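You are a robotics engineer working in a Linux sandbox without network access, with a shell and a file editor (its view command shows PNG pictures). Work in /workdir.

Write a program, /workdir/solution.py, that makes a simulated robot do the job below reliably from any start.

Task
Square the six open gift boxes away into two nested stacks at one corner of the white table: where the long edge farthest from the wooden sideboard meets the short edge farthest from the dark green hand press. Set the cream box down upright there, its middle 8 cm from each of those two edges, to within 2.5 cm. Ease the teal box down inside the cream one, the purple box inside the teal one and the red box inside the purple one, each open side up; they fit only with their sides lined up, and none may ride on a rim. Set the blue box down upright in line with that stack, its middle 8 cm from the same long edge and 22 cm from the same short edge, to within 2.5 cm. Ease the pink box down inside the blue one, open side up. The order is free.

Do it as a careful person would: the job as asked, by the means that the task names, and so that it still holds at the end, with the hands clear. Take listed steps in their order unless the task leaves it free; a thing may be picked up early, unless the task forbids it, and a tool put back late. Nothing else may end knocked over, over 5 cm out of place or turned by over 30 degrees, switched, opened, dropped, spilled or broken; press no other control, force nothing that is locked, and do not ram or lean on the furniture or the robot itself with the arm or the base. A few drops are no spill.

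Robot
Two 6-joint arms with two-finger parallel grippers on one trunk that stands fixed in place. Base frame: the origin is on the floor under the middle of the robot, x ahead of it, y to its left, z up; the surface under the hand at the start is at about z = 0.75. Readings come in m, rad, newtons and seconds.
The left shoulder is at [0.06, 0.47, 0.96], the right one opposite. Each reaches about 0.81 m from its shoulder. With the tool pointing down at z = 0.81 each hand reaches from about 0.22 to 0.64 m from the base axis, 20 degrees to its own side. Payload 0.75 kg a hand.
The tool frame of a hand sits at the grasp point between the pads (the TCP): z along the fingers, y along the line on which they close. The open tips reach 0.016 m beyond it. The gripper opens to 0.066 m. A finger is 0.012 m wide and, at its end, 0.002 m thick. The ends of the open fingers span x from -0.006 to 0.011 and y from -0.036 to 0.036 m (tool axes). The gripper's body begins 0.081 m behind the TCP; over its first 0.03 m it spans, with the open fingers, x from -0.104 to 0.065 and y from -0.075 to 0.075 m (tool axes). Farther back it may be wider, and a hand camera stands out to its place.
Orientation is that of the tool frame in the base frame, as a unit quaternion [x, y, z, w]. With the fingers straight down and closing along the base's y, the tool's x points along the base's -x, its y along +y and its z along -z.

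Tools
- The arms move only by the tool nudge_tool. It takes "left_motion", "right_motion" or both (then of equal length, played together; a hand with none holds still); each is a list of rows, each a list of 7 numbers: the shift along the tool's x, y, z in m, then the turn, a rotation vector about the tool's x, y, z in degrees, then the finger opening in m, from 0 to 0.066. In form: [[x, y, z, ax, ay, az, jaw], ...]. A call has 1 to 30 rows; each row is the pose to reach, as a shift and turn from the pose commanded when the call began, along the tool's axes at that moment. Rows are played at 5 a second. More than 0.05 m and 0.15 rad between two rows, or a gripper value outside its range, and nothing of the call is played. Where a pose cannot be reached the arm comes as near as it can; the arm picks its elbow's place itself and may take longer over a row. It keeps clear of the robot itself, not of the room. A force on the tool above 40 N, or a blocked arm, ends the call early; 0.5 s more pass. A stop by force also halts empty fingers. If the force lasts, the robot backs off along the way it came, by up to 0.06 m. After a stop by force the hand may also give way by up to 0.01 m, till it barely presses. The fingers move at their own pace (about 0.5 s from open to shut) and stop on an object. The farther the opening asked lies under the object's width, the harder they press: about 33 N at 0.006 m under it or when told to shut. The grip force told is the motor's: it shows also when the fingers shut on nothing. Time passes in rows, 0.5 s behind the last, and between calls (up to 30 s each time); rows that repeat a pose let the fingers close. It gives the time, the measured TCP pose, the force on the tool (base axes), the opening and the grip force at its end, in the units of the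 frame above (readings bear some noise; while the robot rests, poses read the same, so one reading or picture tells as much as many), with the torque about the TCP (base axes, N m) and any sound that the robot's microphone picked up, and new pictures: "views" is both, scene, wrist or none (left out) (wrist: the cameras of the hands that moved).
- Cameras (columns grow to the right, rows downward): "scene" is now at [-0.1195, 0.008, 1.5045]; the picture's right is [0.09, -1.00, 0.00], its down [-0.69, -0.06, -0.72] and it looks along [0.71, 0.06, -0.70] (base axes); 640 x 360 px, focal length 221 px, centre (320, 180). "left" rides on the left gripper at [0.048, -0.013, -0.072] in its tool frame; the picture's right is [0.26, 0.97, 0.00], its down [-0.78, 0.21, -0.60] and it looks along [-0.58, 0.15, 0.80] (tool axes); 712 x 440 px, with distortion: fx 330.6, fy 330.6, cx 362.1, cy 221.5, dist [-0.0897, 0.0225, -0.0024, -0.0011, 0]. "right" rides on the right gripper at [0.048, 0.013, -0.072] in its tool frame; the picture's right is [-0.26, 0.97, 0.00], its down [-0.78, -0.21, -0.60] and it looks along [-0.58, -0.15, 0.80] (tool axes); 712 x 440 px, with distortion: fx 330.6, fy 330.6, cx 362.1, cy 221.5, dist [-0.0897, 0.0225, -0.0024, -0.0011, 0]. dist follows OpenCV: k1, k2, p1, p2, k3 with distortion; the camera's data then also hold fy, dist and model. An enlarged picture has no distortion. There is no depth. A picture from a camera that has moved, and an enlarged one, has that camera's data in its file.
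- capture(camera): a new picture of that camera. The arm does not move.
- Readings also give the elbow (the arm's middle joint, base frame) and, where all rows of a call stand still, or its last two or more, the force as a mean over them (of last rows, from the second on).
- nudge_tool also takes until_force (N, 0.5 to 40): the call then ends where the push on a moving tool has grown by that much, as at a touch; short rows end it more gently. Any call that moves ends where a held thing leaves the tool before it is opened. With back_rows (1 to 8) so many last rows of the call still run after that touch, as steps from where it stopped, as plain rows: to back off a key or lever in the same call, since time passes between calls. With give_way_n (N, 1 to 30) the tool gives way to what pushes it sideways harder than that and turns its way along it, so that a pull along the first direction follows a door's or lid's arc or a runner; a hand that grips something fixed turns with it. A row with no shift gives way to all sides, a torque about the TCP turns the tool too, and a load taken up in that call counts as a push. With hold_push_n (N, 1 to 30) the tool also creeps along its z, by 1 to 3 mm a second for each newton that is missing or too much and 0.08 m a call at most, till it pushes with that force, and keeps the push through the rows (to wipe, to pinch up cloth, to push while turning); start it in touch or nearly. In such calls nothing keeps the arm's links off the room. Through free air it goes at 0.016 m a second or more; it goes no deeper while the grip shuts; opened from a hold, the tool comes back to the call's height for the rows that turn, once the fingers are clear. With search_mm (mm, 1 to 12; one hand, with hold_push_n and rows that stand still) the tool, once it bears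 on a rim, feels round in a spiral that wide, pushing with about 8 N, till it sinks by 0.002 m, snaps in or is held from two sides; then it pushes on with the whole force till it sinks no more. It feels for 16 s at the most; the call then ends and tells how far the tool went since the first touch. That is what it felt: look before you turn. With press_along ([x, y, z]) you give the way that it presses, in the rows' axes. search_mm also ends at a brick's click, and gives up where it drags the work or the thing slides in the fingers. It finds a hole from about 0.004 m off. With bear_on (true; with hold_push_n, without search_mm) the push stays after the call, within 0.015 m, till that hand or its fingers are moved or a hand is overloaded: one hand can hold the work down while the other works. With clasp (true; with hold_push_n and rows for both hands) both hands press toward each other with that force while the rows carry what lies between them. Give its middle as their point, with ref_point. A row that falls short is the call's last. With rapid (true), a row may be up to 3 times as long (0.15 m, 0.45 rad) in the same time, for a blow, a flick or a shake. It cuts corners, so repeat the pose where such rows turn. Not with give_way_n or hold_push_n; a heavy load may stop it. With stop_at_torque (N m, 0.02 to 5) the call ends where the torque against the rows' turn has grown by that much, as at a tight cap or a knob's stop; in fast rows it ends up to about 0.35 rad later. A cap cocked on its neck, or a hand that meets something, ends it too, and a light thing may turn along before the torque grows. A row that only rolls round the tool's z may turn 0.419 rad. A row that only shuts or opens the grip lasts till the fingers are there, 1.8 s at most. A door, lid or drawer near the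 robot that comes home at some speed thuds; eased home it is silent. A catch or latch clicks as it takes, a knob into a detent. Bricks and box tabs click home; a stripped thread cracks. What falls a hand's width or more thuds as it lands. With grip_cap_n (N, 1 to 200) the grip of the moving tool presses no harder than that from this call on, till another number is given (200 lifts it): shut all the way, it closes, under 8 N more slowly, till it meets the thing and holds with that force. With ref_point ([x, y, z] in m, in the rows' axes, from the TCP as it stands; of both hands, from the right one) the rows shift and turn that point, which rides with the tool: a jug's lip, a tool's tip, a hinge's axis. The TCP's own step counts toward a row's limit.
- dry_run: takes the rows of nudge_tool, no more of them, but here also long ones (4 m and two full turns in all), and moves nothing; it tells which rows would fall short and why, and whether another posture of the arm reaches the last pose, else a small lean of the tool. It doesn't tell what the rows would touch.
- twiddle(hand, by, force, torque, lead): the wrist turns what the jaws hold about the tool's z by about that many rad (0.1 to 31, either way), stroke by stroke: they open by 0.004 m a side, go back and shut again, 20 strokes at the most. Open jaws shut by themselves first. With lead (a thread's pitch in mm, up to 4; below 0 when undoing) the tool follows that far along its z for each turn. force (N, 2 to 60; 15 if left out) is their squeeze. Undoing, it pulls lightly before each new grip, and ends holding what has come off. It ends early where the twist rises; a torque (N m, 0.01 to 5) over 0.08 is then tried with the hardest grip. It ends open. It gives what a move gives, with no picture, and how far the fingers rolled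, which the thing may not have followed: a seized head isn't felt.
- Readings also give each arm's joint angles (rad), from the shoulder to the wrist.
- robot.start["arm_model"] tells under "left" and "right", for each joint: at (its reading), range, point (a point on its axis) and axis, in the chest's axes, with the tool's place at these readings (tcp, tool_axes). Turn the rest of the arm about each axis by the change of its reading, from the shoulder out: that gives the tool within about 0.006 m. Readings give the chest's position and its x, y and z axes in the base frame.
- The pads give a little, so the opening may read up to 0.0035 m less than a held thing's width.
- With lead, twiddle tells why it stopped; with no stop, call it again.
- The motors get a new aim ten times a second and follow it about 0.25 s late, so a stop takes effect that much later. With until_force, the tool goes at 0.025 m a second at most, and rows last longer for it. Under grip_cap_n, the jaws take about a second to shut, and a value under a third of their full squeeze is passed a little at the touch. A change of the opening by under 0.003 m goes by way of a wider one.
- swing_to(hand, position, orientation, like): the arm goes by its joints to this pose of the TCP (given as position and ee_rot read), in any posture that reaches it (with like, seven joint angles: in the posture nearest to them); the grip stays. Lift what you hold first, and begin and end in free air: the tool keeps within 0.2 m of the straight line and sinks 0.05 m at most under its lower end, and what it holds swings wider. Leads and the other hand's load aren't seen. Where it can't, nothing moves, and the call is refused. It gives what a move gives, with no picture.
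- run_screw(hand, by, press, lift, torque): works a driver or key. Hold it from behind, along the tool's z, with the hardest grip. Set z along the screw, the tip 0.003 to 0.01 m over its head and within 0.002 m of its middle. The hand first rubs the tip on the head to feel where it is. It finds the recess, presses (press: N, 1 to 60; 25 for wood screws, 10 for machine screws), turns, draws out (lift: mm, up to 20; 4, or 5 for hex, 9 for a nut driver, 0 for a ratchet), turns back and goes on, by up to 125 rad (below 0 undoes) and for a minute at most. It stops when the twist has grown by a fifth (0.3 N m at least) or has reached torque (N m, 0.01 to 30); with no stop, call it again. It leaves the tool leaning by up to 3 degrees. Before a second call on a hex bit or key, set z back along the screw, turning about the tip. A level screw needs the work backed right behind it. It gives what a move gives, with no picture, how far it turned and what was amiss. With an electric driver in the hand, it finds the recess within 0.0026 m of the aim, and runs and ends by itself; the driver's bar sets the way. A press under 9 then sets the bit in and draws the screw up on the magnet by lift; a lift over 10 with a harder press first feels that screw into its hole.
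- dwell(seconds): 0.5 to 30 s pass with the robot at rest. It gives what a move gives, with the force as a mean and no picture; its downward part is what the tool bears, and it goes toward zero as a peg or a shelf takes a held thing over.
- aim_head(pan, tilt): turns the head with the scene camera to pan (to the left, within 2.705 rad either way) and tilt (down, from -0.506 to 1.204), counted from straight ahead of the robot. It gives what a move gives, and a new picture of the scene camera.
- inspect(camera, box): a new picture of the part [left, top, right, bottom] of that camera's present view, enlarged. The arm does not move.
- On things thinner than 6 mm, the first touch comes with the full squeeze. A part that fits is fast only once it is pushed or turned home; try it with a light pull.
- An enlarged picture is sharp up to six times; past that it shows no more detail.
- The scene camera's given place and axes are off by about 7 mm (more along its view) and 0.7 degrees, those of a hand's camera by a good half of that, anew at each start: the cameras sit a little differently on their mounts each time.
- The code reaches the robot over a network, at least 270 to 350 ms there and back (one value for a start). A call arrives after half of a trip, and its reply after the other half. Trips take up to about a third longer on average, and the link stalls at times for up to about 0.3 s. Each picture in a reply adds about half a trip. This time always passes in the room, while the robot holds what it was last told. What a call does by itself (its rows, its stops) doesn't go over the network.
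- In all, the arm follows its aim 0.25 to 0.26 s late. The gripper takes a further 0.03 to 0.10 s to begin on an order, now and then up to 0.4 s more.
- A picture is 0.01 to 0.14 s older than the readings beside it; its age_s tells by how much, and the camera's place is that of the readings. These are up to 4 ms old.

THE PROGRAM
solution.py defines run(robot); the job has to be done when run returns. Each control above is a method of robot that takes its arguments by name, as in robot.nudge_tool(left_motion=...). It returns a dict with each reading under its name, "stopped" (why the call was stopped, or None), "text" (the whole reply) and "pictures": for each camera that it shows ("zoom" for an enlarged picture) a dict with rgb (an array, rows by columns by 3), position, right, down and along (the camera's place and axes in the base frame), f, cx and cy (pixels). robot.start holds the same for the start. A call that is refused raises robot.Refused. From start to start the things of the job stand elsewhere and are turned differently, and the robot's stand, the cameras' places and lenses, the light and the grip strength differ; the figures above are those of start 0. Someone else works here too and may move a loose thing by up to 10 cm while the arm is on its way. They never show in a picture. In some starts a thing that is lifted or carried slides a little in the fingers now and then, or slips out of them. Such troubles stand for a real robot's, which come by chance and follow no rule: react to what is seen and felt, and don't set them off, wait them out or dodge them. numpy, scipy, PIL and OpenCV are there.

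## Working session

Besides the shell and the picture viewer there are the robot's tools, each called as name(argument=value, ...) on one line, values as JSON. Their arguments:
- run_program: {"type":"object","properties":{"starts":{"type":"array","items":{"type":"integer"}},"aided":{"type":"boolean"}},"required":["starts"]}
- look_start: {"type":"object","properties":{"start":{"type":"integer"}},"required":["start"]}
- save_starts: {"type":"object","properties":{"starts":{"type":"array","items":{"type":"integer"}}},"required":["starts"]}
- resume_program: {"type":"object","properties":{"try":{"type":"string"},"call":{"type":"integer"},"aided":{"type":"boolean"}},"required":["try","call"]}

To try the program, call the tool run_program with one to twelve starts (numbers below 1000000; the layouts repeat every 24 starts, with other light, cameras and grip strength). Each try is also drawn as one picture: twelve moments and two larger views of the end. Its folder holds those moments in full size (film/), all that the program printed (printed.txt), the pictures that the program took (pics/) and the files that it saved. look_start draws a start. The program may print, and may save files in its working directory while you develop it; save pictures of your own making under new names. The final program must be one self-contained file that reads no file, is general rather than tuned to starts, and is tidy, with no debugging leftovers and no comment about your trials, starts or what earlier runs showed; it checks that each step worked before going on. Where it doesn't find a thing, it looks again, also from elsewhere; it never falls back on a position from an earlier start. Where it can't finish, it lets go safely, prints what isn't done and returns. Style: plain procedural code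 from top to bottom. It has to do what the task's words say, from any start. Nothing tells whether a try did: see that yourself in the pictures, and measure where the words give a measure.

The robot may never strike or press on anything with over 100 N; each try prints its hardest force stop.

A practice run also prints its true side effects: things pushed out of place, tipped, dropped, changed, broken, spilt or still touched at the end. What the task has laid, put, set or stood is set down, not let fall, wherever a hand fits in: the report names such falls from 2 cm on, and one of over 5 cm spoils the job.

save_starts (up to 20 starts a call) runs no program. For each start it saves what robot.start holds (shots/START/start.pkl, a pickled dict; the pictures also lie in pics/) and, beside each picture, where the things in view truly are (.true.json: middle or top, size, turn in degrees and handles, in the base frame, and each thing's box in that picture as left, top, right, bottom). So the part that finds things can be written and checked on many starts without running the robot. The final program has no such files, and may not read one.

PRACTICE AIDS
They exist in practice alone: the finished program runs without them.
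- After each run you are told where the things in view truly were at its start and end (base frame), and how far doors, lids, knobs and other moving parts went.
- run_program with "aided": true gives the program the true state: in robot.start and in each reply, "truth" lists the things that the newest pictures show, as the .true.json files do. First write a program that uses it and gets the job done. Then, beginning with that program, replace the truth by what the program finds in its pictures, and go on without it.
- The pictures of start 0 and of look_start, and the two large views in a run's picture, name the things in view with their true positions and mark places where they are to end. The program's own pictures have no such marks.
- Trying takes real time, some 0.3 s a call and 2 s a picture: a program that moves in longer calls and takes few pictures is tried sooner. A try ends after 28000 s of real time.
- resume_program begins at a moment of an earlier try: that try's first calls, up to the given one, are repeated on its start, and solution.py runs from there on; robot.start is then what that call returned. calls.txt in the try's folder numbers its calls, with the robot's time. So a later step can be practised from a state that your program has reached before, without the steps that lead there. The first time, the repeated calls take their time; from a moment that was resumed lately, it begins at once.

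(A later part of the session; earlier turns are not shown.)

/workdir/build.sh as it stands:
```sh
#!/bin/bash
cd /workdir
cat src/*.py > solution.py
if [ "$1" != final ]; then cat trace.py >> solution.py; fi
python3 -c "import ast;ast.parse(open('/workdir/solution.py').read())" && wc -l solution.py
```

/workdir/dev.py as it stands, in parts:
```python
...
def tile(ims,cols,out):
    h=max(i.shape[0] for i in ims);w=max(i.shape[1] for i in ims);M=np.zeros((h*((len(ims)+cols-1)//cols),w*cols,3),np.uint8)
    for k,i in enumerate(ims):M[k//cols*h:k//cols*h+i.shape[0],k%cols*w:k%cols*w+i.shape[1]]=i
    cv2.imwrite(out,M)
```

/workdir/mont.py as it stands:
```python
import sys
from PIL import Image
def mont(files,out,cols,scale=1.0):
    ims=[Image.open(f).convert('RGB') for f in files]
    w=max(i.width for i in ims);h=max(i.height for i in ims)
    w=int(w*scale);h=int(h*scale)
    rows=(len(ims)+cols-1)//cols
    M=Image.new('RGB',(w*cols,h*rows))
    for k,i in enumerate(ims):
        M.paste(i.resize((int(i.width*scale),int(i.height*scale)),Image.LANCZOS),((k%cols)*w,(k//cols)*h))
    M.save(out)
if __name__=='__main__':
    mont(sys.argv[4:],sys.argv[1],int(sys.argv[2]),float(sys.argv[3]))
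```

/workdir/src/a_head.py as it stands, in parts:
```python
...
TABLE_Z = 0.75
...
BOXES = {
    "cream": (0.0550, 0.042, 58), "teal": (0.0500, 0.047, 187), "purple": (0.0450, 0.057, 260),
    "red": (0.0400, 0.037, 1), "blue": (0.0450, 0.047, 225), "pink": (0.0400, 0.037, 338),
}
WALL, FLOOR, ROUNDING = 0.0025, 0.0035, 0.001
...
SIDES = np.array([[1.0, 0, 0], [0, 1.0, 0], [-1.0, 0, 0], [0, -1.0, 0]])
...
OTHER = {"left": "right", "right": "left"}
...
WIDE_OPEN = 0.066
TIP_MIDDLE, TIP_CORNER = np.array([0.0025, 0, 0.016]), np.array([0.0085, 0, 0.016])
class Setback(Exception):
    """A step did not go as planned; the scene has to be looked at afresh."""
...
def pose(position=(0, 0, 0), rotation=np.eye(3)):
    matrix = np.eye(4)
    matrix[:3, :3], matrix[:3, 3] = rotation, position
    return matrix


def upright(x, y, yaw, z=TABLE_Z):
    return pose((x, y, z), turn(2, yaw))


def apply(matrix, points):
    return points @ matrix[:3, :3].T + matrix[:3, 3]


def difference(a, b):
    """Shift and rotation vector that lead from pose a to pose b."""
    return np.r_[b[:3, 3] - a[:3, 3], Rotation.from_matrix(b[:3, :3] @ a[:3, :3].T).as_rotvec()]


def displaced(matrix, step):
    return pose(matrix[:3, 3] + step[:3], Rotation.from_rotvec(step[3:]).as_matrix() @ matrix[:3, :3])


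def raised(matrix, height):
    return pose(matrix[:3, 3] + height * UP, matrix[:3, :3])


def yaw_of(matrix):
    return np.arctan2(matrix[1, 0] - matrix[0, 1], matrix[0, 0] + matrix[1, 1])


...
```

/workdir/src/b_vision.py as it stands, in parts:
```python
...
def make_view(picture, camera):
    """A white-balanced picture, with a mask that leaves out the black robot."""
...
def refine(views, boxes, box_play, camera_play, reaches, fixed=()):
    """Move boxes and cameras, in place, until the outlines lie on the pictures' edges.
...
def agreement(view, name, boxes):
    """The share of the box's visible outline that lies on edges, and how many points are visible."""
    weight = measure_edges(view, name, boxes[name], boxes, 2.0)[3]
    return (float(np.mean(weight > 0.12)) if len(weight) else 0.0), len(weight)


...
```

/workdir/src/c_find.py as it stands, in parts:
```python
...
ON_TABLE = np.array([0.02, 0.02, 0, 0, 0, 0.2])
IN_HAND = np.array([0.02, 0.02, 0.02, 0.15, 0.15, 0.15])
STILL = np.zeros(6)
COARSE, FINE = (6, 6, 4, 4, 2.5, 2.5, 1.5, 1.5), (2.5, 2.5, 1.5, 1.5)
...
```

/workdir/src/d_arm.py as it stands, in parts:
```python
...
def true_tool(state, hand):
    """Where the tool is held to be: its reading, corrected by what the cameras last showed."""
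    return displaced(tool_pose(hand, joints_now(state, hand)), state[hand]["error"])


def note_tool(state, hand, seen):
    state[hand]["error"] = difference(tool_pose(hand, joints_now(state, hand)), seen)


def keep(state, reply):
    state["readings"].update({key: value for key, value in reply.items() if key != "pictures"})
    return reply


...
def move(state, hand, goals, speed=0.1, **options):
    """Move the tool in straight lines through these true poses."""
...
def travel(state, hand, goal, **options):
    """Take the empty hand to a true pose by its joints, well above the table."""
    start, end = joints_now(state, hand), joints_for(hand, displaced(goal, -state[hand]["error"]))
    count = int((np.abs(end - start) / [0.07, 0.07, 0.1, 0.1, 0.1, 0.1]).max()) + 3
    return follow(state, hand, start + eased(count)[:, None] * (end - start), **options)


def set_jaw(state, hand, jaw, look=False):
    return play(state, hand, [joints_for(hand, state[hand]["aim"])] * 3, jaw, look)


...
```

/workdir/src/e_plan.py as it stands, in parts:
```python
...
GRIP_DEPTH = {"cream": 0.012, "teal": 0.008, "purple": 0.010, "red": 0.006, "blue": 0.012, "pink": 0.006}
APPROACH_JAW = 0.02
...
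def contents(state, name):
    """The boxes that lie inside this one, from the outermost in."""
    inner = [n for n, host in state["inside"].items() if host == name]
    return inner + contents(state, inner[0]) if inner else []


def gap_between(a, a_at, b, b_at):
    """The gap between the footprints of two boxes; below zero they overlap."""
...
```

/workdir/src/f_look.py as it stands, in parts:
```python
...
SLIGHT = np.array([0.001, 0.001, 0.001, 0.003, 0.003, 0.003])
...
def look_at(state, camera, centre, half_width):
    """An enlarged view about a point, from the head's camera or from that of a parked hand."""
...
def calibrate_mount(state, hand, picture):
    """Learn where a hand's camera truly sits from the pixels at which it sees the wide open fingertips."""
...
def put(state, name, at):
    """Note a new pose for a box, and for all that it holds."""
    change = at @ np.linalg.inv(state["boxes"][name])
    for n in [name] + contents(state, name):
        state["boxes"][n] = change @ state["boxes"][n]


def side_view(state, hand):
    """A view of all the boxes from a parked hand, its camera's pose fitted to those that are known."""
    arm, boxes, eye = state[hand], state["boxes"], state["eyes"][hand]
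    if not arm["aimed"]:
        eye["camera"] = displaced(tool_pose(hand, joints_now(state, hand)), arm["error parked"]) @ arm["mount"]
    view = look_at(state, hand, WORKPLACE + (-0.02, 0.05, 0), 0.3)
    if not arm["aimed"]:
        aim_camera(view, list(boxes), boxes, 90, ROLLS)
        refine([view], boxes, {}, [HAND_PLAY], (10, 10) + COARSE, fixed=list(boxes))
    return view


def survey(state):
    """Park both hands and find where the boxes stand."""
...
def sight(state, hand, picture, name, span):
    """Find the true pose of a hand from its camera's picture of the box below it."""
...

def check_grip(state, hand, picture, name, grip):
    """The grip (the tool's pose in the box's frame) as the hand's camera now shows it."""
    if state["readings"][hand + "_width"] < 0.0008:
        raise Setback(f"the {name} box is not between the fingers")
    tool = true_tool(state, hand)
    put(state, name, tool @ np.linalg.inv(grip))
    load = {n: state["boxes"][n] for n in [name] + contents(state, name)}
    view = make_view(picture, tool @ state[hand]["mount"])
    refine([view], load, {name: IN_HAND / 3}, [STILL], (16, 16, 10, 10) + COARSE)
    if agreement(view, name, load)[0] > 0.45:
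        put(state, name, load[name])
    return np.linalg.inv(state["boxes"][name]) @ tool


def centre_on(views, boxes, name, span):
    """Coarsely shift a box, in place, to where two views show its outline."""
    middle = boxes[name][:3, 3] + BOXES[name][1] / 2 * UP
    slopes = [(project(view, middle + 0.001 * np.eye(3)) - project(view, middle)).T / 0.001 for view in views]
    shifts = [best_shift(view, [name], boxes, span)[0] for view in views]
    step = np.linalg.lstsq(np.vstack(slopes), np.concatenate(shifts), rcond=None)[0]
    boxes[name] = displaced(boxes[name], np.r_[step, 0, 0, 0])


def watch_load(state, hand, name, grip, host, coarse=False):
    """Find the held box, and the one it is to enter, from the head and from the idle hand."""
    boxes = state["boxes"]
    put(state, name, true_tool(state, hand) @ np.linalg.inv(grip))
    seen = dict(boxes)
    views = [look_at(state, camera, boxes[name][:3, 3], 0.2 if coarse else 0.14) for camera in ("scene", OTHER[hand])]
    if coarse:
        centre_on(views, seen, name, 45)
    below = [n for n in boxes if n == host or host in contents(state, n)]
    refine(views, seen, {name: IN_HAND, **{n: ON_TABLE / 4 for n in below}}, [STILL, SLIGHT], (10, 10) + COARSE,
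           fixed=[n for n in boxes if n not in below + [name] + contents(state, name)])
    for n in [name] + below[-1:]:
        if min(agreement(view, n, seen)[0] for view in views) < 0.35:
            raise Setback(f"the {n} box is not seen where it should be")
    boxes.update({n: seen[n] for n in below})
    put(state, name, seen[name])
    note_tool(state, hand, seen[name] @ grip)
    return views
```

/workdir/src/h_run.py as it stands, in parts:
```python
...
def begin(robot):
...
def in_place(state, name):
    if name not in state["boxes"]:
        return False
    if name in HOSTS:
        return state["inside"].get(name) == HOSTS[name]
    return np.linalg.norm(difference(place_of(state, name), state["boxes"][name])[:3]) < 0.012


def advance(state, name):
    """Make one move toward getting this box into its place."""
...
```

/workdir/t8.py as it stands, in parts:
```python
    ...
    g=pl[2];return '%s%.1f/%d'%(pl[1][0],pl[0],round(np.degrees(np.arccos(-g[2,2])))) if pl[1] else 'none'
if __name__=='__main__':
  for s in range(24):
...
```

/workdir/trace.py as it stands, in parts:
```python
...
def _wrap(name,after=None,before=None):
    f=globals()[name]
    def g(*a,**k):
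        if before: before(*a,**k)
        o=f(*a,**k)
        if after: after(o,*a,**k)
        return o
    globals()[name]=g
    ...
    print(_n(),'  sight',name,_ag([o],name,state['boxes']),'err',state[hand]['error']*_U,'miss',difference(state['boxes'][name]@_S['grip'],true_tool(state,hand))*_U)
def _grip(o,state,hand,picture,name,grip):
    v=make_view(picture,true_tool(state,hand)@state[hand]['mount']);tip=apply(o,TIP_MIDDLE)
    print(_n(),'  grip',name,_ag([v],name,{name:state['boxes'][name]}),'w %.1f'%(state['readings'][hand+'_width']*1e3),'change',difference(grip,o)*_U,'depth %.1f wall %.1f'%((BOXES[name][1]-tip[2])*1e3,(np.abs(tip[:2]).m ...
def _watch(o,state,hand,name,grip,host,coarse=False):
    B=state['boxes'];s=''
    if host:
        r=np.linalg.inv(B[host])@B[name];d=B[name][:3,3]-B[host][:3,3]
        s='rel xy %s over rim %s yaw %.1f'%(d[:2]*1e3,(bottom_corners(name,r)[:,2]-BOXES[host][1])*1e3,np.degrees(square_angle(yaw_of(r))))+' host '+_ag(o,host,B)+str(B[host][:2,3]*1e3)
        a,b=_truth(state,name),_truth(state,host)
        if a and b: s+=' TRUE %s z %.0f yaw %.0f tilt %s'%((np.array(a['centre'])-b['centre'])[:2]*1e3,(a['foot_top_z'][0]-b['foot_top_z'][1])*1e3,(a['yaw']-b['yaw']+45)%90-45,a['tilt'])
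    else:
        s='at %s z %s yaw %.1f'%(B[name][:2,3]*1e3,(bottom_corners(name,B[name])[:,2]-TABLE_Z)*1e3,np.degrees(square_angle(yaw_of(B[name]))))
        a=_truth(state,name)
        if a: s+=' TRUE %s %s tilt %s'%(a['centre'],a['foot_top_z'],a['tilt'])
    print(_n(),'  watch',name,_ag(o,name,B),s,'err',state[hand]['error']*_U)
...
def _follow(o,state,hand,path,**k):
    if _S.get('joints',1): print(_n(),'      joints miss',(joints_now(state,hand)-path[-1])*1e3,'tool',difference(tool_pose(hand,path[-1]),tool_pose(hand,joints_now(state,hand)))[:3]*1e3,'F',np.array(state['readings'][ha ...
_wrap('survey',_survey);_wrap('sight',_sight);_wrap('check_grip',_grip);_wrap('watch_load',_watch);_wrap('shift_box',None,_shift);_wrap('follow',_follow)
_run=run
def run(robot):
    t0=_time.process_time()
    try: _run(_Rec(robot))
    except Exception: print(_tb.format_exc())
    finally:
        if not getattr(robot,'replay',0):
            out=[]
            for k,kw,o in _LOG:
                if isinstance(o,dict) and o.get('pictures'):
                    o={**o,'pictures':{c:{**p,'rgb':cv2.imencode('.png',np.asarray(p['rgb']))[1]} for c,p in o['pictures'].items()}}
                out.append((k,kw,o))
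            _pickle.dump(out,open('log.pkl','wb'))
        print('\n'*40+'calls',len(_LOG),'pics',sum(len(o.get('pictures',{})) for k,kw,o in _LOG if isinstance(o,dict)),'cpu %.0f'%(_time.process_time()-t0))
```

View /workdir/runs/007_start0/film.png

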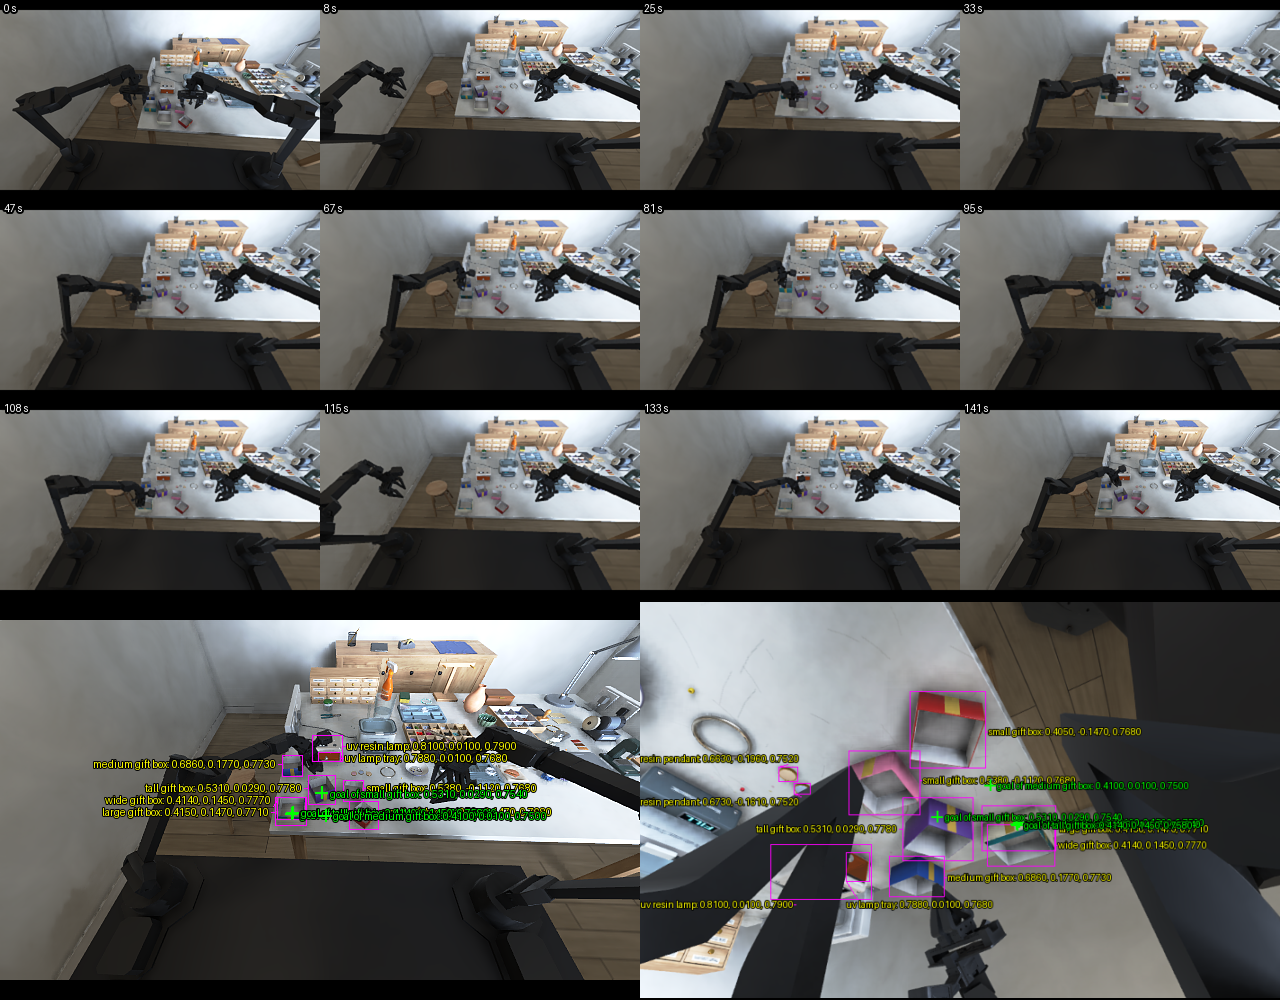

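```bash
cd /workdir && cat > replay.py <<'EOF'
"""replay.py RUN : run the present sources against the logged replies of a run (same order of calls needed)."""
import pickle,sys,glob,cv2,numpy as np
def load(run):
    L=pickle.load(open(f'/workdir/runs/{run}/log.pkl','rb'))
    for k,kw,o in L:
        if isinstance(o,dict):
            for p in o.get('pictures',{}).values(): p['rgb']=cv2.imdecode(p['rgb'],1)
    return L
class End(BaseException): pass
class Fake:
    replay=1
    class Refused(Exception): pass
    def __init__(s,L,last=None): s.L=L;s.i=0;s.start=L[0][2];s.last=last or len(L)-1
    def __getattr__(s,k):
        def f(**kw):
            s.i+=1
            if s.i>s.last or s.L[s.i][0]!=k: raise End(f'replay ends at {s.i}: {k}')
            o=s.L[s.i][2]
            if isinstance(o,str): raise s.Refused(o)
            return o
        return f
def pics(run,calls,cols=2,out='/workdir/v/a.png',scale=1):
    import dev
    L=load(run);ims=[]
    for c in calls:
        for p in L[c][2].get('pictures',{}).values():
            im=cv2.resize(p['rgb'][...,::-1].copy(),None,fx=scale,fy=scale,interpolation=cv2.INTER_AREA);cv2.putText(im,str(c),(5,18),0,0.6,(0,255,255),2);ims.append(im)
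    dev.tile(ims,cols,out)
if __name__=='__main__':
    pics(sys.argv[1],[int(a) for a in sys.argv[4:]],int(sys.argv[2]),scale=float(sys.argv[3]))
EOF
python3 replay.py 007_start0 2 1 36 38 68 69 70 13; python3 -c "
from replay import *
L=load('007_start0')
for i in (69,70): print(L[i][2]['text']); print(np.round(list(L[i][1].values())[0],4))
print([t for t in L[70][2]['truth'] if 'tall' in t['name']])
"
```

```text
Traceback (most recent call last):
  File "/workdir/replay.py", line 30, in <module>
    pics(sys.argv[1],[int(a) for a in sys.argv[4:]],int(sys.argv[2]),scale=float(sys.argv[3]))
    ~~~~^^^^^^^^^^^^^^^^^^^^^^^^^^^^^^^^^^^^^^^^^^^^^^^^^^^^^^^^^^^^^^^^^^^^^^^^^^^^^^^^^^^^^^
  File "/workdir/replay.py", line 24, in pics
    L=load(run);ims=[]
  File "/workdir/replay.py", line 4, in load
    L=pickle.load(open(f'/workdir/runs/{run}/log.pkl','rb'))
                  ~~~~^^^^^^^^^^^^^^^^^^^^^^^^^^^^^^^^^^^^^
FileNotFoundError: [Errno 2] No such file or directory: '/workdir/runs/007_start0/log.pkl'
Traceback (most recent call last):
  File "<string>", line 3, in <module>
    L=load('007_start0')
  File "/workdir/replay.py", line 4, in load
    L=pickle.load(open(f'/workdir/runs/{run}/log.pkl','rb'))
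                  ~~~~^^^^^^^^^^^^^^^^^^^^^^^^^^^^^^^^^^^^^
FileNotFoundError: [Errno 2] No such file or directory: '/workdir/runs/007_start0/log.pkl'
```

View /workdir/v/a.png

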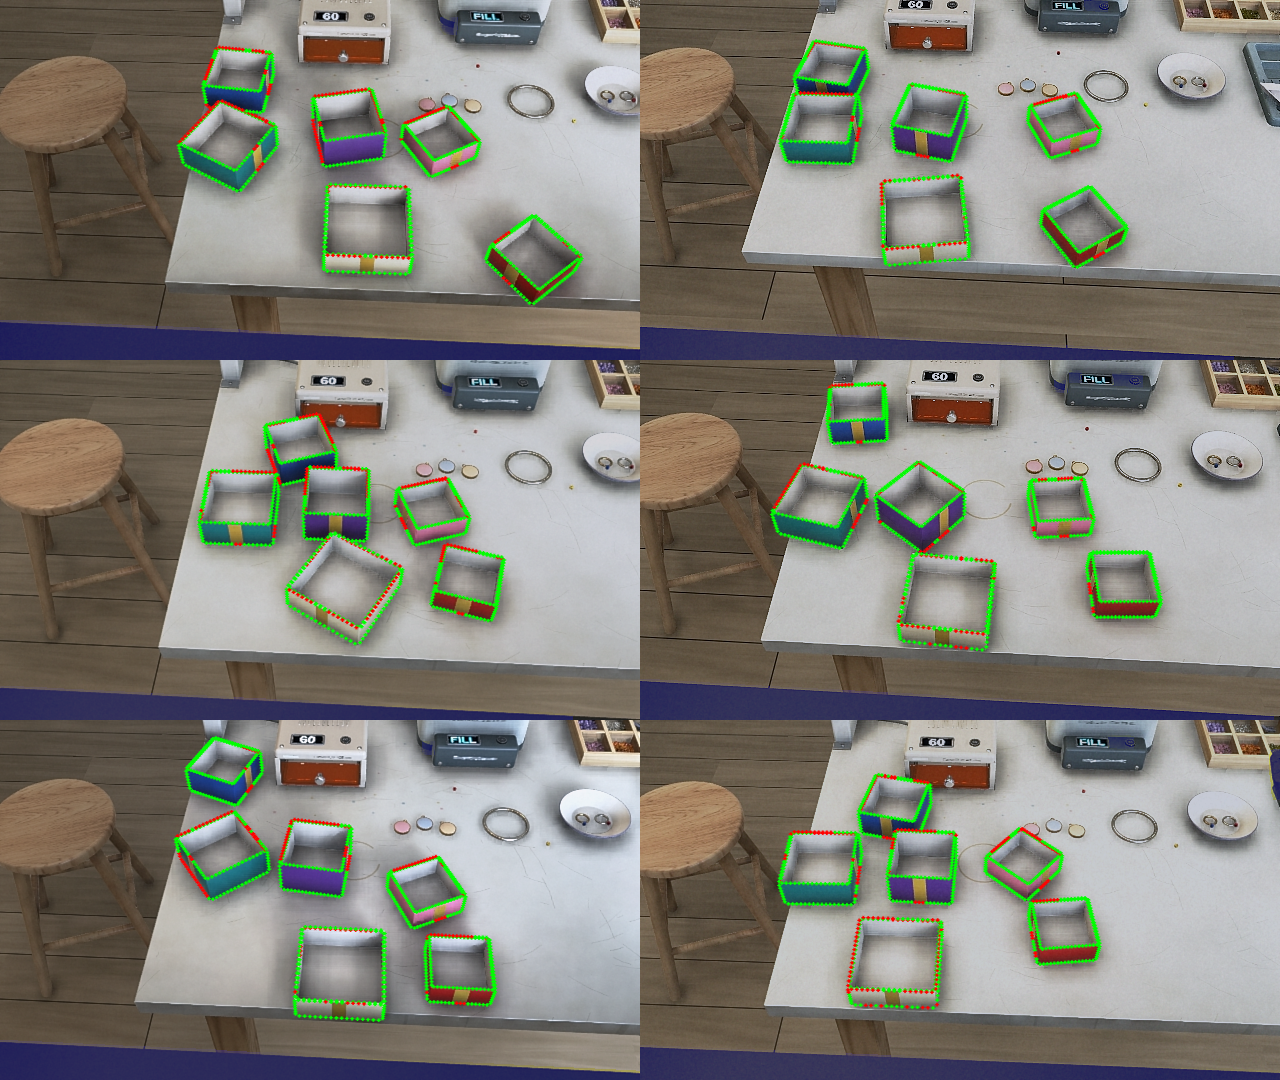

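```bash
cd /workdir && ls -la runs/007_start0 runs/006_start1 | head -40; ls runs/007_start0/pics | grep png | tr '\n' ' '; du -sh runs/007_start0/pics; tail -5 runs/007_start0/calls.txt
```

```text
runs/006_start1:
total 15632
drwxr-xr-x  4 agent agent     4096 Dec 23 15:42 .
drwxr-xr-x 14 agent agent     4096 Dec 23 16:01 ..
-rw-r--r--  1 agent agent     1899 Jan  1  1970 calls.txt
drwxr-xr-x  2 agent agent     4096 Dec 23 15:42 film
-rw-r--r--  1 agent agent  1504259 Jan  1  1970 film.png
-rw-r--r--  1 agent agent 14465203 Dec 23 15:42 log.pkl
drwxr-xr-x  2 agent agent     4096 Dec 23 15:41 pics
-rw-r--r--  1 agent agent       75 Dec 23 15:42 printed.txt
-rw-r--r--  1 agent agent     5270 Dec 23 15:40 solution.py

runs/007_start0:
total 1464
drwxr-xr-x  4 agent agent    4096 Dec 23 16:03 .
drwxr-xr-x 14 agent agent    4096 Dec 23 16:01 ..
-rw-r--r--  1 agent agent    1376 Jan  1  1970 calls.txt
drwxr-xr-x  2 agent agent    4096 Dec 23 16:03 film
-rw-r--r--  1 agent agent 1407142 Jan  1  1970 film.png
drwxr-xr-x  2 agent agent    4096 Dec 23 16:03 pics
-rw-r--r--  1 agent agent    9603 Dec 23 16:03 printed.txt
-rw-r--r--  1 agent agent   55223 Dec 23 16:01 solution.py
000_left.png 000_right.png 000_scene.png 002_left.png 005_right.png 006_scene.png 007_zoom.png 008_zoom.png 009_zoom.png 010_left.png 012_left.png 013_left.png 015_left.png 016_left.png 017_left.png 019_left.png 020_zoom.png 021_zoom.png 024_zoom.png 025_zoom.png 027_zoom.png 028_zoom.png 036_zoom.png 037_zoom.png 038_zoom.png 039_left.png 041_left.png 042_left.png 044_left.png 045_left.png 046_left.png 048_left.png 049_zoom.png 050_zoom.png 053_zoom.png 054_zoom.png 056_zoom.png 057_zoom.png 060_zoom.png 061_zoom.png 063_zoom.png 064_zoom.png 067_zoom.png 068_zoom.png 076_zoom.png 077_zoom.png 078_zoom.png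 079_left.png 081_left.png 082_left.png 083_left.png 085_left.png 086_left.png 087_left.png 21M	runs/007_start0/pics
66 130.6 s nudge_tool
67 132.8 s nudge_tool
68 134.8 s nudge_tool
69 136.9 s nudge_tool
70 140.2 s nudge_tool
```

```bash
cd /workdir && python3 - <<'EOF'
s=open('trace.py').read()
s=s.replace("{**p,'rgb':cv2.imencode('.png',np.asarray(p['rgb']))[1]}","{**p,'rgb':None}")
s=s.replace("print('\\n'*40+'calls'","print('.'*3000+'\\ncalls'")
open('trace.py','w').write(s)
s=open('replay.py').read()
s=s.replace("""    for k,kw,o in L:
        if isinstance(o,dict):
            for p in o.get('pictures',{}).values(): p['rgb']=cv2.imdecode(p['rgb'],1)
""","""    F={}
    for f in sorted(glob.glob(f'/workdir/runs/{run}/pics/*.png'),key=lambda f:int(f.split('/')[-1].split('_')[0])): F.setdefault(f.split('_')[-1][:-4],[]).append(f)
    for k,kw,o in L:
        if isinstance(o,dict):
            for c,p in o.get('pictures',{}).items(): p['rgb']=cv2.imread(F[c].pop(0))[...,::-1].copy()
""")
open('replay.py','w').write(s)
EOF
cd runs/007_start0/pics && python3 /workdir/mont.py /workdir/v/a.png 2 1 044_left.png 045_left.png 048_left.png 085_left.png 086_left.png 087_left.png
```

```text
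(no output)
```

View /workdir/v/a.png

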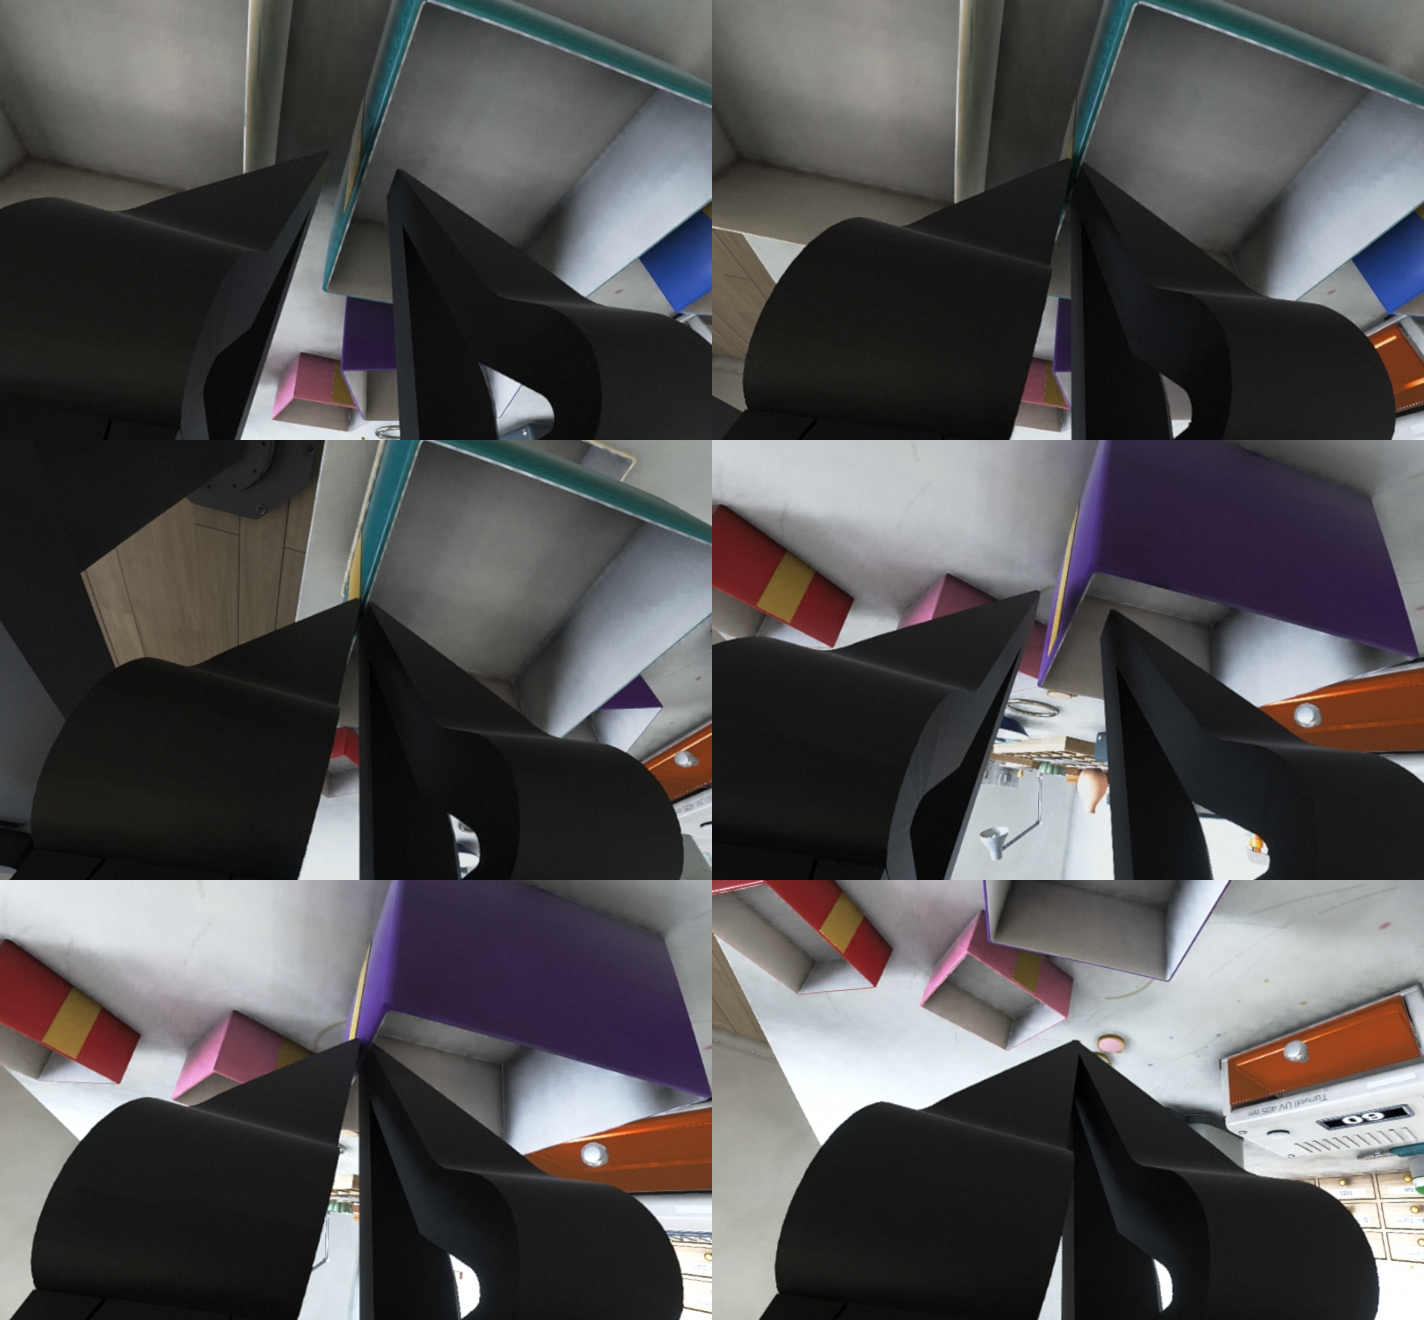

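```bash
cd /workdir && cat > solution.py <<'EOF'
import numpy as np
from scipy.spatial.transform import Rotation as Rot
def run(robot):
    r=robot.start
    R=Rot.from_quat(r['left_ee_rot']).as_matrix();up=R.T@[0,0,1.]
    for k in range(6):
        rows=[[*map(float,up*0.02*t),0,0,0,0.0] for t in (0.25,0.5,0.75,1)]
        r=robot.nudge_tool(left_motion=rows,views='wrist')
        print(r['time'],r['stopped'],r['left_position'],r['left_width'],r['left_grasp_force'],[(t['centre'],t['tilt'],t['foot_top_z']) for t in r['truth'] if 'tall' in t['name']])
    for k in range(3):
        robot.dwell(seconds=3)
        r=robot.capture(camera='left')
        print([(t['centre'],t['tilt'],t['foot_top_z']) for t in r['truth'] if 'tall' in t['name']])
EOF
```

```text
(no output)
```

resume_program(try="007_start0", call=69, aided=true)

```text
start 0: the program ran to its end; ended at 162 s after 12 calls; force stops 0; side effects: stock box was dropped, not set down; tall gift box was let fall 7 cm into its place; picture: runs/008_start0/film.png
truly, at the start (base frame, m): large gift box middle [0.428, 0.02, 0.771], turned 0.0 degrees; table front strip top [0.46, -0.75, 0.75], turned -90.0 degrees; wide gift box middle [0.55, 0.15, 0.773], turned -90.0 degrees; spare box top [0.428, 0.02, 0.754], turned 0.0 degrees; tall gift box middle [0.577, 0.027, 0.778], turned -68.0 degrees; stock box top [0.55, 0.15, 0.754], turned -90.0 degrees; small gift box middle [0.405, -0.147, 0.768], turned 137.0 degrees; stock box top [0.577, 0.027, 0.754], turned -68.0 degrees; medium gift box middle [0.686, 0.177, 0.773], turned 98.0 degrees; small gift box middle [0.538, -0.112, 0.768], turned -9.0 degrees; resin pendant middle [0.663, -0.126, 0.752], turned -110.0 degrees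; resin pendant middle [0.663, -0.196, 0.752], turned -60.0 degrees; resin pendant middle [0.673, -0.161, 0.752], turned -85.0 degrees
truly, at the end (base frame, m): large gift box middle [0.415, 0.147, 0.771], turned 0.0 degrees; table front strip top [0.46, -0.75, 0.75], turned -90.0 degrees; wide gift box middle [0.414, 0.145, 0.777], turned -90.0 degrees; spare box top [0.415, 0.147, 0.754], turned 0.0 degrees; tall gift box middle [0.519, 0.028, 0.778], turned -63.0 degrees; stock box top [0.414, 0.145, 0.758], turned -90.0 degrees; small gift box middle [0.405, -0.147, 0.768], turned 137.0 degrees; stock box top [0.519, 0.028, 0.754], turned -63.0 degrees; medium gift box middle [0.686, 0.177, 0.773], turned 98.0 degrees; small gift box middle [0.538, -0.112, 0.768], turned -9.0 degrees; resin pendant middle [0.663, -0.126, 0.752], turned -110.0 degrees; uv lamp start key middle [0.78, -0.03, 0.829], slid to -0.0 (shut 0.0, open 0.002); resin pendant middle [0.673, -0.161, 0.752], turned -85.0 degrees; uv lamp tray middle [0.788, 0.01, 0.768], slid to 0.0 (shut 0.0, open 0.095); resin pendant middle [0.663, -0.196, 0.752], turned -60.0 degrees; uv resin lamp middle [0.81, 0.01, 0.79], turned -90.0 degrees
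truly, parts that move: uv lamp start key slides from 0 (shut) to 2 (open) mm: -0 at the start, -0 to -0 on the way, -0 at the end; uv lamp tray slides from 0 (shut) to 95 (open) mm: 0 at the start, 0 to 0 on the way, 0 at the end
138.8 None [0.5266, 0.0306, 0.8151] 0.0019 33.0 [([0.576, 0.03, 0.779], 1, [0.75, 0.808])]
140.7 None [0.5249, 0.032, 0.8236] 0.0019 33.3 [([0.573, 0.032, 0.786], 2, [0.756, 0.817])]
142.6 None [0.5248, 0.032, 0.8438] 0.0019 32.8 [([0.572, 0.031, 0.806], 2, [0.775, 0.837])]
144.5 None [0.5259, 0.0316, 0.8644] 0.0019 32.5 [([0.573, 0.03, 0.827], 2, [0.796, 0.858])]
146.4 None [0.5267, 0.0309, 0.8837] 0.0019 33.5 [([0.573, 0.03, 0.846], 2, [0.815, 0.877])]
148.3 None [0.5277, 0.0298, 0.9058] 0.0 23.4 [([0.519, 0.028, 0.778], 0, [0.75, 0.807])]
[([0.519, 0.028, 0.778], 0, [0.75, 0.807])]
[([0.519, 0.028, 0.778], 0, [0.75, 0.807])]
[([0.519, 0.028, 0.778], 0, [0.75, 0.807])]
```

```bash
cd /workdir && python3 - <<'EOF'
s=open('src/f_look.py').read()
a=s.index('def check_grip');b=s.index('def centre_on')
s=s[:a]+'''def holds(state, hand):
    return state[hand]["jaw"] == 0 and state["readings"][hand + "_width"] > 0.0008


def check_grip(state, hand, picture, name):
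    """Make sure that the box is in the hand, and note how it has slid between the pads."""
    arm = state[hand]
    if not holds(state, hand):
        raise Setback(f"the {name} box is not between the fingers")
    view, fits = make_view(picture, arm["mount"]), []
    for reaches in (COARSE, (24, 24, 16, 16, 10, 10) + COARSE):
        load = {name: np.linalg.inv(arm["grip"])}
        refine([view], load, {name: BETWEEN_PADS}, [STILL], reaches)
        fits.append((agreement(view, name, load)[0] + 0.05 * (reaches == COARSE), np.linalg.inv(load[name])))
    share, grip = max(fits, key=lambda fit: fit[0])
    if share > 0.45:
        arm["grip"] = grip
    put(state, name, true_tool(state, hand) @ np.linalg.inv(arm["grip"]))


'''+s[b:]
a=s.index('def watch_load')
s=s[:a]+'''def watch_load(state, hand, name, host):
    """Find the held box, and the one it is to enter, from the head and from the idle hand."""
    boxes, grip = state["boxes"], state[hand]["grip"]
    if not holds(state, hand):
        raise Setback(f"the {name} box is not between the fingers")
    put(state, name, true_tool(state, hand) @ np.linalg.inv(grip))
    views = [look_at(state, camera, boxes[name][:3, 3], 0.15) for camera in ("scene", OTHER[hand])]
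    below = [n for n in boxes if n == host or host in contents(state, n)]
    rest = [n for n in boxes if n not in below + [name] + contents(state, name)]
    for coarse in (False, True):
        seen = dict(boxes)
        if coarse:
            centre_on(views, seen, name, 54)
        refine(views, seen, {name: IN_HAND / (1 if coarse else 5), **{n: ON_TABLE / 8 for n in below}},
               [STILL, SLIGHT], (10, 10) * coarse + COARSE, fixed=rest)
        if all(clearly_seen(views, n, seen) for n in [name] + [host] * bool(host)):
            boxes.update({n: seen[n] for n in below})
            put(state, name, seen[name])
            note_tool(state, hand, seen[name] @ grip)
            return views
    raise Setback(f"the {name} box or the one below it is not seen where it should be")
'''
s=s.replace('''def side_view''','''def clearly_seen(views, name, boxes):
    """Whether every view that shows enough of a box agrees with its pose."""
    shares = [share for share, count in (agreement(view, name, boxes) for view in views) if count >= 15]
    return bool(shares) and min(shares) > 0.45 and np.mean(shares) > 0.6


def side_view''')
s=s.replace('ROLLS = ','BETWEEN_PADS = np.array([0.004, 0.0003, 0.004, 0.004, 0.08, 0.004])\nROLLS = ')
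open('src/f_look.py','w').write(s)
EOF
cat > src/g_carry.py <<'EOF'


# ---------------------------------------------------------------- moving one box

def bottom_corners(name, at):
    return apply(at, BOXES[name][0] * (SIDES + np.roll(SIDES, 1, 0)))


def levelled(at, z):
    return upright(*at[:2, 3], yaw_of(at), z)


def pick(state, hand, name, grip):
    """Pinch a wall of the box, guided by the hand's camera."""
    boxes = state["boxes"]
    picture = travel(state, hand, raised(boxes[name] @ grip, 0.09), jaw=WIDE_OPEN, look=True)
    calibrate_mount(state, hand, picture)
    sight(state, hand, picture, name, 90)
    for height, tolerance in ((0.045, 0.02), (GRIP_DEPTH[name] + 0.007, 0.004), (0, 0.0025)):
        for _ in range(4):
            picture = move(state, hand, [boxes[name] @ raised(grip, height)], speed=0.06, jaw=APPROACH_JAW, look=True)
            sight(state, hand, picture, name, 45)
            miss = difference(raised(grip, height), np.linalg.inv(boxes[name]) @ true_tool(state, hand))
            if max(np.linalg.norm(miss[:2]), 2 * abs(miss[2]), 0.08 * np.linalg.norm(miss[3:])) < tolerance:
                break
    # The pads draw the wall between them; only the place of the pinch along the wall stays as it was seen.
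    state[hand]["grip"] = pose(miss[:3] - (miss[:3] @ grip[:3, 1]) * grip[:3, 1]) @ grip
    check_grip(state, hand, set_jaw(state, hand, 0.0, look=True), name)


def carrying_height(state, name, start, goal):
    """The level at which the underside of the box clears all that lies on its straight way."""
    load = [name] + contents(state, name)
    route = [displaced(start, t * difference(start, goal)) for t in np.linspace(0.15, 1, 18)]
    tops = [at[2, 3] + BOXES[n][1] for n, at in state["boxes"].items()
            if n not in load and any(gap_between(name, step, n, at) < 0.02 for step in route)]
    return max(tops + [TABLE_Z + 0.005]) + 0.028


def carry(state, hand, name, goal):
    """Lift the box and take it, level, to above its goal."""
    start = state["boxes"][name]
    level = carrying_height(state, name, start, goal)
    for at, speed in ((start, 0.06), (goal, 0.12)):
        picture = move(state, hand, [levelled(at, level) @ state[hand]["grip"]], speed=speed, look=True)
        check_grip(state, hand, picture, name)


def steer(state, hand, name, host, goal):
    """Move the held box toward a pose given in its host's frame; returns where its lower corners miss that pose."""
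    boxes = state["boxes"]
    move(state, hand, [boxes.get(host, np.eye(4)) @ goal @ state[hand]["grip"]], speed=0.04)
    watch_load(state, hand, name, host)
    frame = np.linalg.inv(boxes.get(host, np.eye(4)))
    return bottom_corners(name, frame @ boxes[name]) - bottom_corners(name, goal)


def let_go(state, hand, jaw):
    set_jaw(state, hand, jaw)
    move(state, hand, [raised(true_tool(state, hand), 0.035)], speed=0.05)


def set_down(state, hand, name, goal):
    """Lower the held box onto the table and let go."""
    watch_load(state, hand, name, None)
    for _ in range(3):
        if np.abs(steer(state, hand, name, None, raised(goal, 0.008))).max() < 0.004:
            break
    for depth in (0.001, 0.002, 0.003):
        if steer(state, hand, name, None, raised(goal, -depth))[:, 2].mean() - depth < 0.0015:
            break
    put(state, name, levelled(state["boxes"][name], TABLE_Z))
    let_go(state, hand, 0.016)


def ease_in(state, hand, name, host, goal):
    """Line the held box up over its host, lower it as far as the fingers can go, and let go."""
    boxes = state["boxes"]
    goal = np.linalg.inv(boxes[host]) @ goal
    rim = BOXES[host][1] - FLOOR
    watch_load(state, hand, name, host)
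    steer(state, hand, name, host, raised(goal, rim + 0.012))
    for _ in range(4):
        for _ in range(5):
            miss = steer(state, hand, name, host, raised(goal, rim + 0.004))
            if np.abs(miss[:, :2]).max() < 0.0012 and np.ptp(miss[:, 2]) < 0.002:
                break
        if steer(state, hand, name, host, raised(goal, rim - 0.004))[:, 2].max() < 0.003:
            break
    else:
        raise Setback(f"the {name} box does not go into the {host} one")
    tip = apply(state[hand]["grip"], TIP_MIDDLE)
    rest = max(rim - 0.004 - tip[2], -0.001)
    if rest > 0:
        goal = goal @ pose(-0.002 * SIDES[(SIDES @ tip).argmax()])
    steer(state, hand, name, host, raised(goal, (rim + rest) / 2))
    steer(state, hand, name, host, raised(goal, rest))
    put(state, name, levelled(boxes[name], boxes[host][2, 3] + FLOOR))
    state["inside"][name] = host
    let_go(state, hand, 0.007)


def put_back(state, hand, name, origin):
    """Return a held box to where it was taken from, by the arm's readings alone."""
    now = true_tool(state, hand) @ np.linalg.inv(state[hand]["grip"])
    level = max(carrying_height(state, name, now, origin), now[2, 3])
    move(state, hand, [at @ state[hand]["grip"] for at in (levelled(now, level), levelled(origin, level))], speed=0.08)
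    move(state, hand, [origin @ state[hand]["grip"]], speed=0.04, touching=True)
    put(state, name, origin)
    let_go(state, hand, 0.016)


def shift_box(state, name, plan, host=None):
    """Take a box to the goal of its plan: into the host if there is one, else onto the table."""
    _, hand, grip, goal = plan
    if hand is None:
        raise Setback(f"no hand can take the {name} box")
    origin = state["boxes"][name]
    try:
        pick(state, hand, name, grip)
        carry(state, hand, name, goal)
        if host:
            ease_in(state, hand, name, host, goal)
        else:
            set_down(state, hand, name, goal)
    except Setback:
        if holds(state, hand):
            put_back(state, hand, name, origin)
        raise
EOF
python3 - <<'EOF'
s=open('/workdir/src/h_run.py').read()
a=s.index('def run(')
s=s[:a]+'''def run(robot):
    state = begin(robot)
    setbacks = 0
    while setbacks < 4:
        try:
            survey(state)
            left = [name for name in BOXES if not in_place(state, name)]
            if not left:
                return
            if len(state["boxes"]) < 6:
                print("missing")
                return
            advance(state, left[0])
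        except Setback as setback:
            setbacks += 1
            print("SETBACK", setback)
'''
open('/workdir/src/h_run.py','w').write(s)
s=open('/workdir/trace.py').read()
s=s.replace("def _grip(o,state,hand,picture,name,grip):\n","def _grip0(state,hand,picture,name): _S['g0']=state[hand]['grip']\ndef _grip(o,state,hand,picture,name):\n    o=state[hand]['grip'];grip=_S['g0']\n")
s=s.replace("_wrap('check_grip',_grip)","_wrap('check_grip',_grip,_grip0)").replace("def _watch(o,state,hand,name,grip,host,coarse=False)","def _watch(o,state,hand,name,host)")
s=s.replace("_S.get('joints',1)","_S.get('joints',0)")
s=s.replace("        print('.'*3000","        print(end='')\n        print('.'*3000")
open('/workdir/trace.py','w').write(s)
EOF
./build.sh
```

```text
1155 solution.py
```

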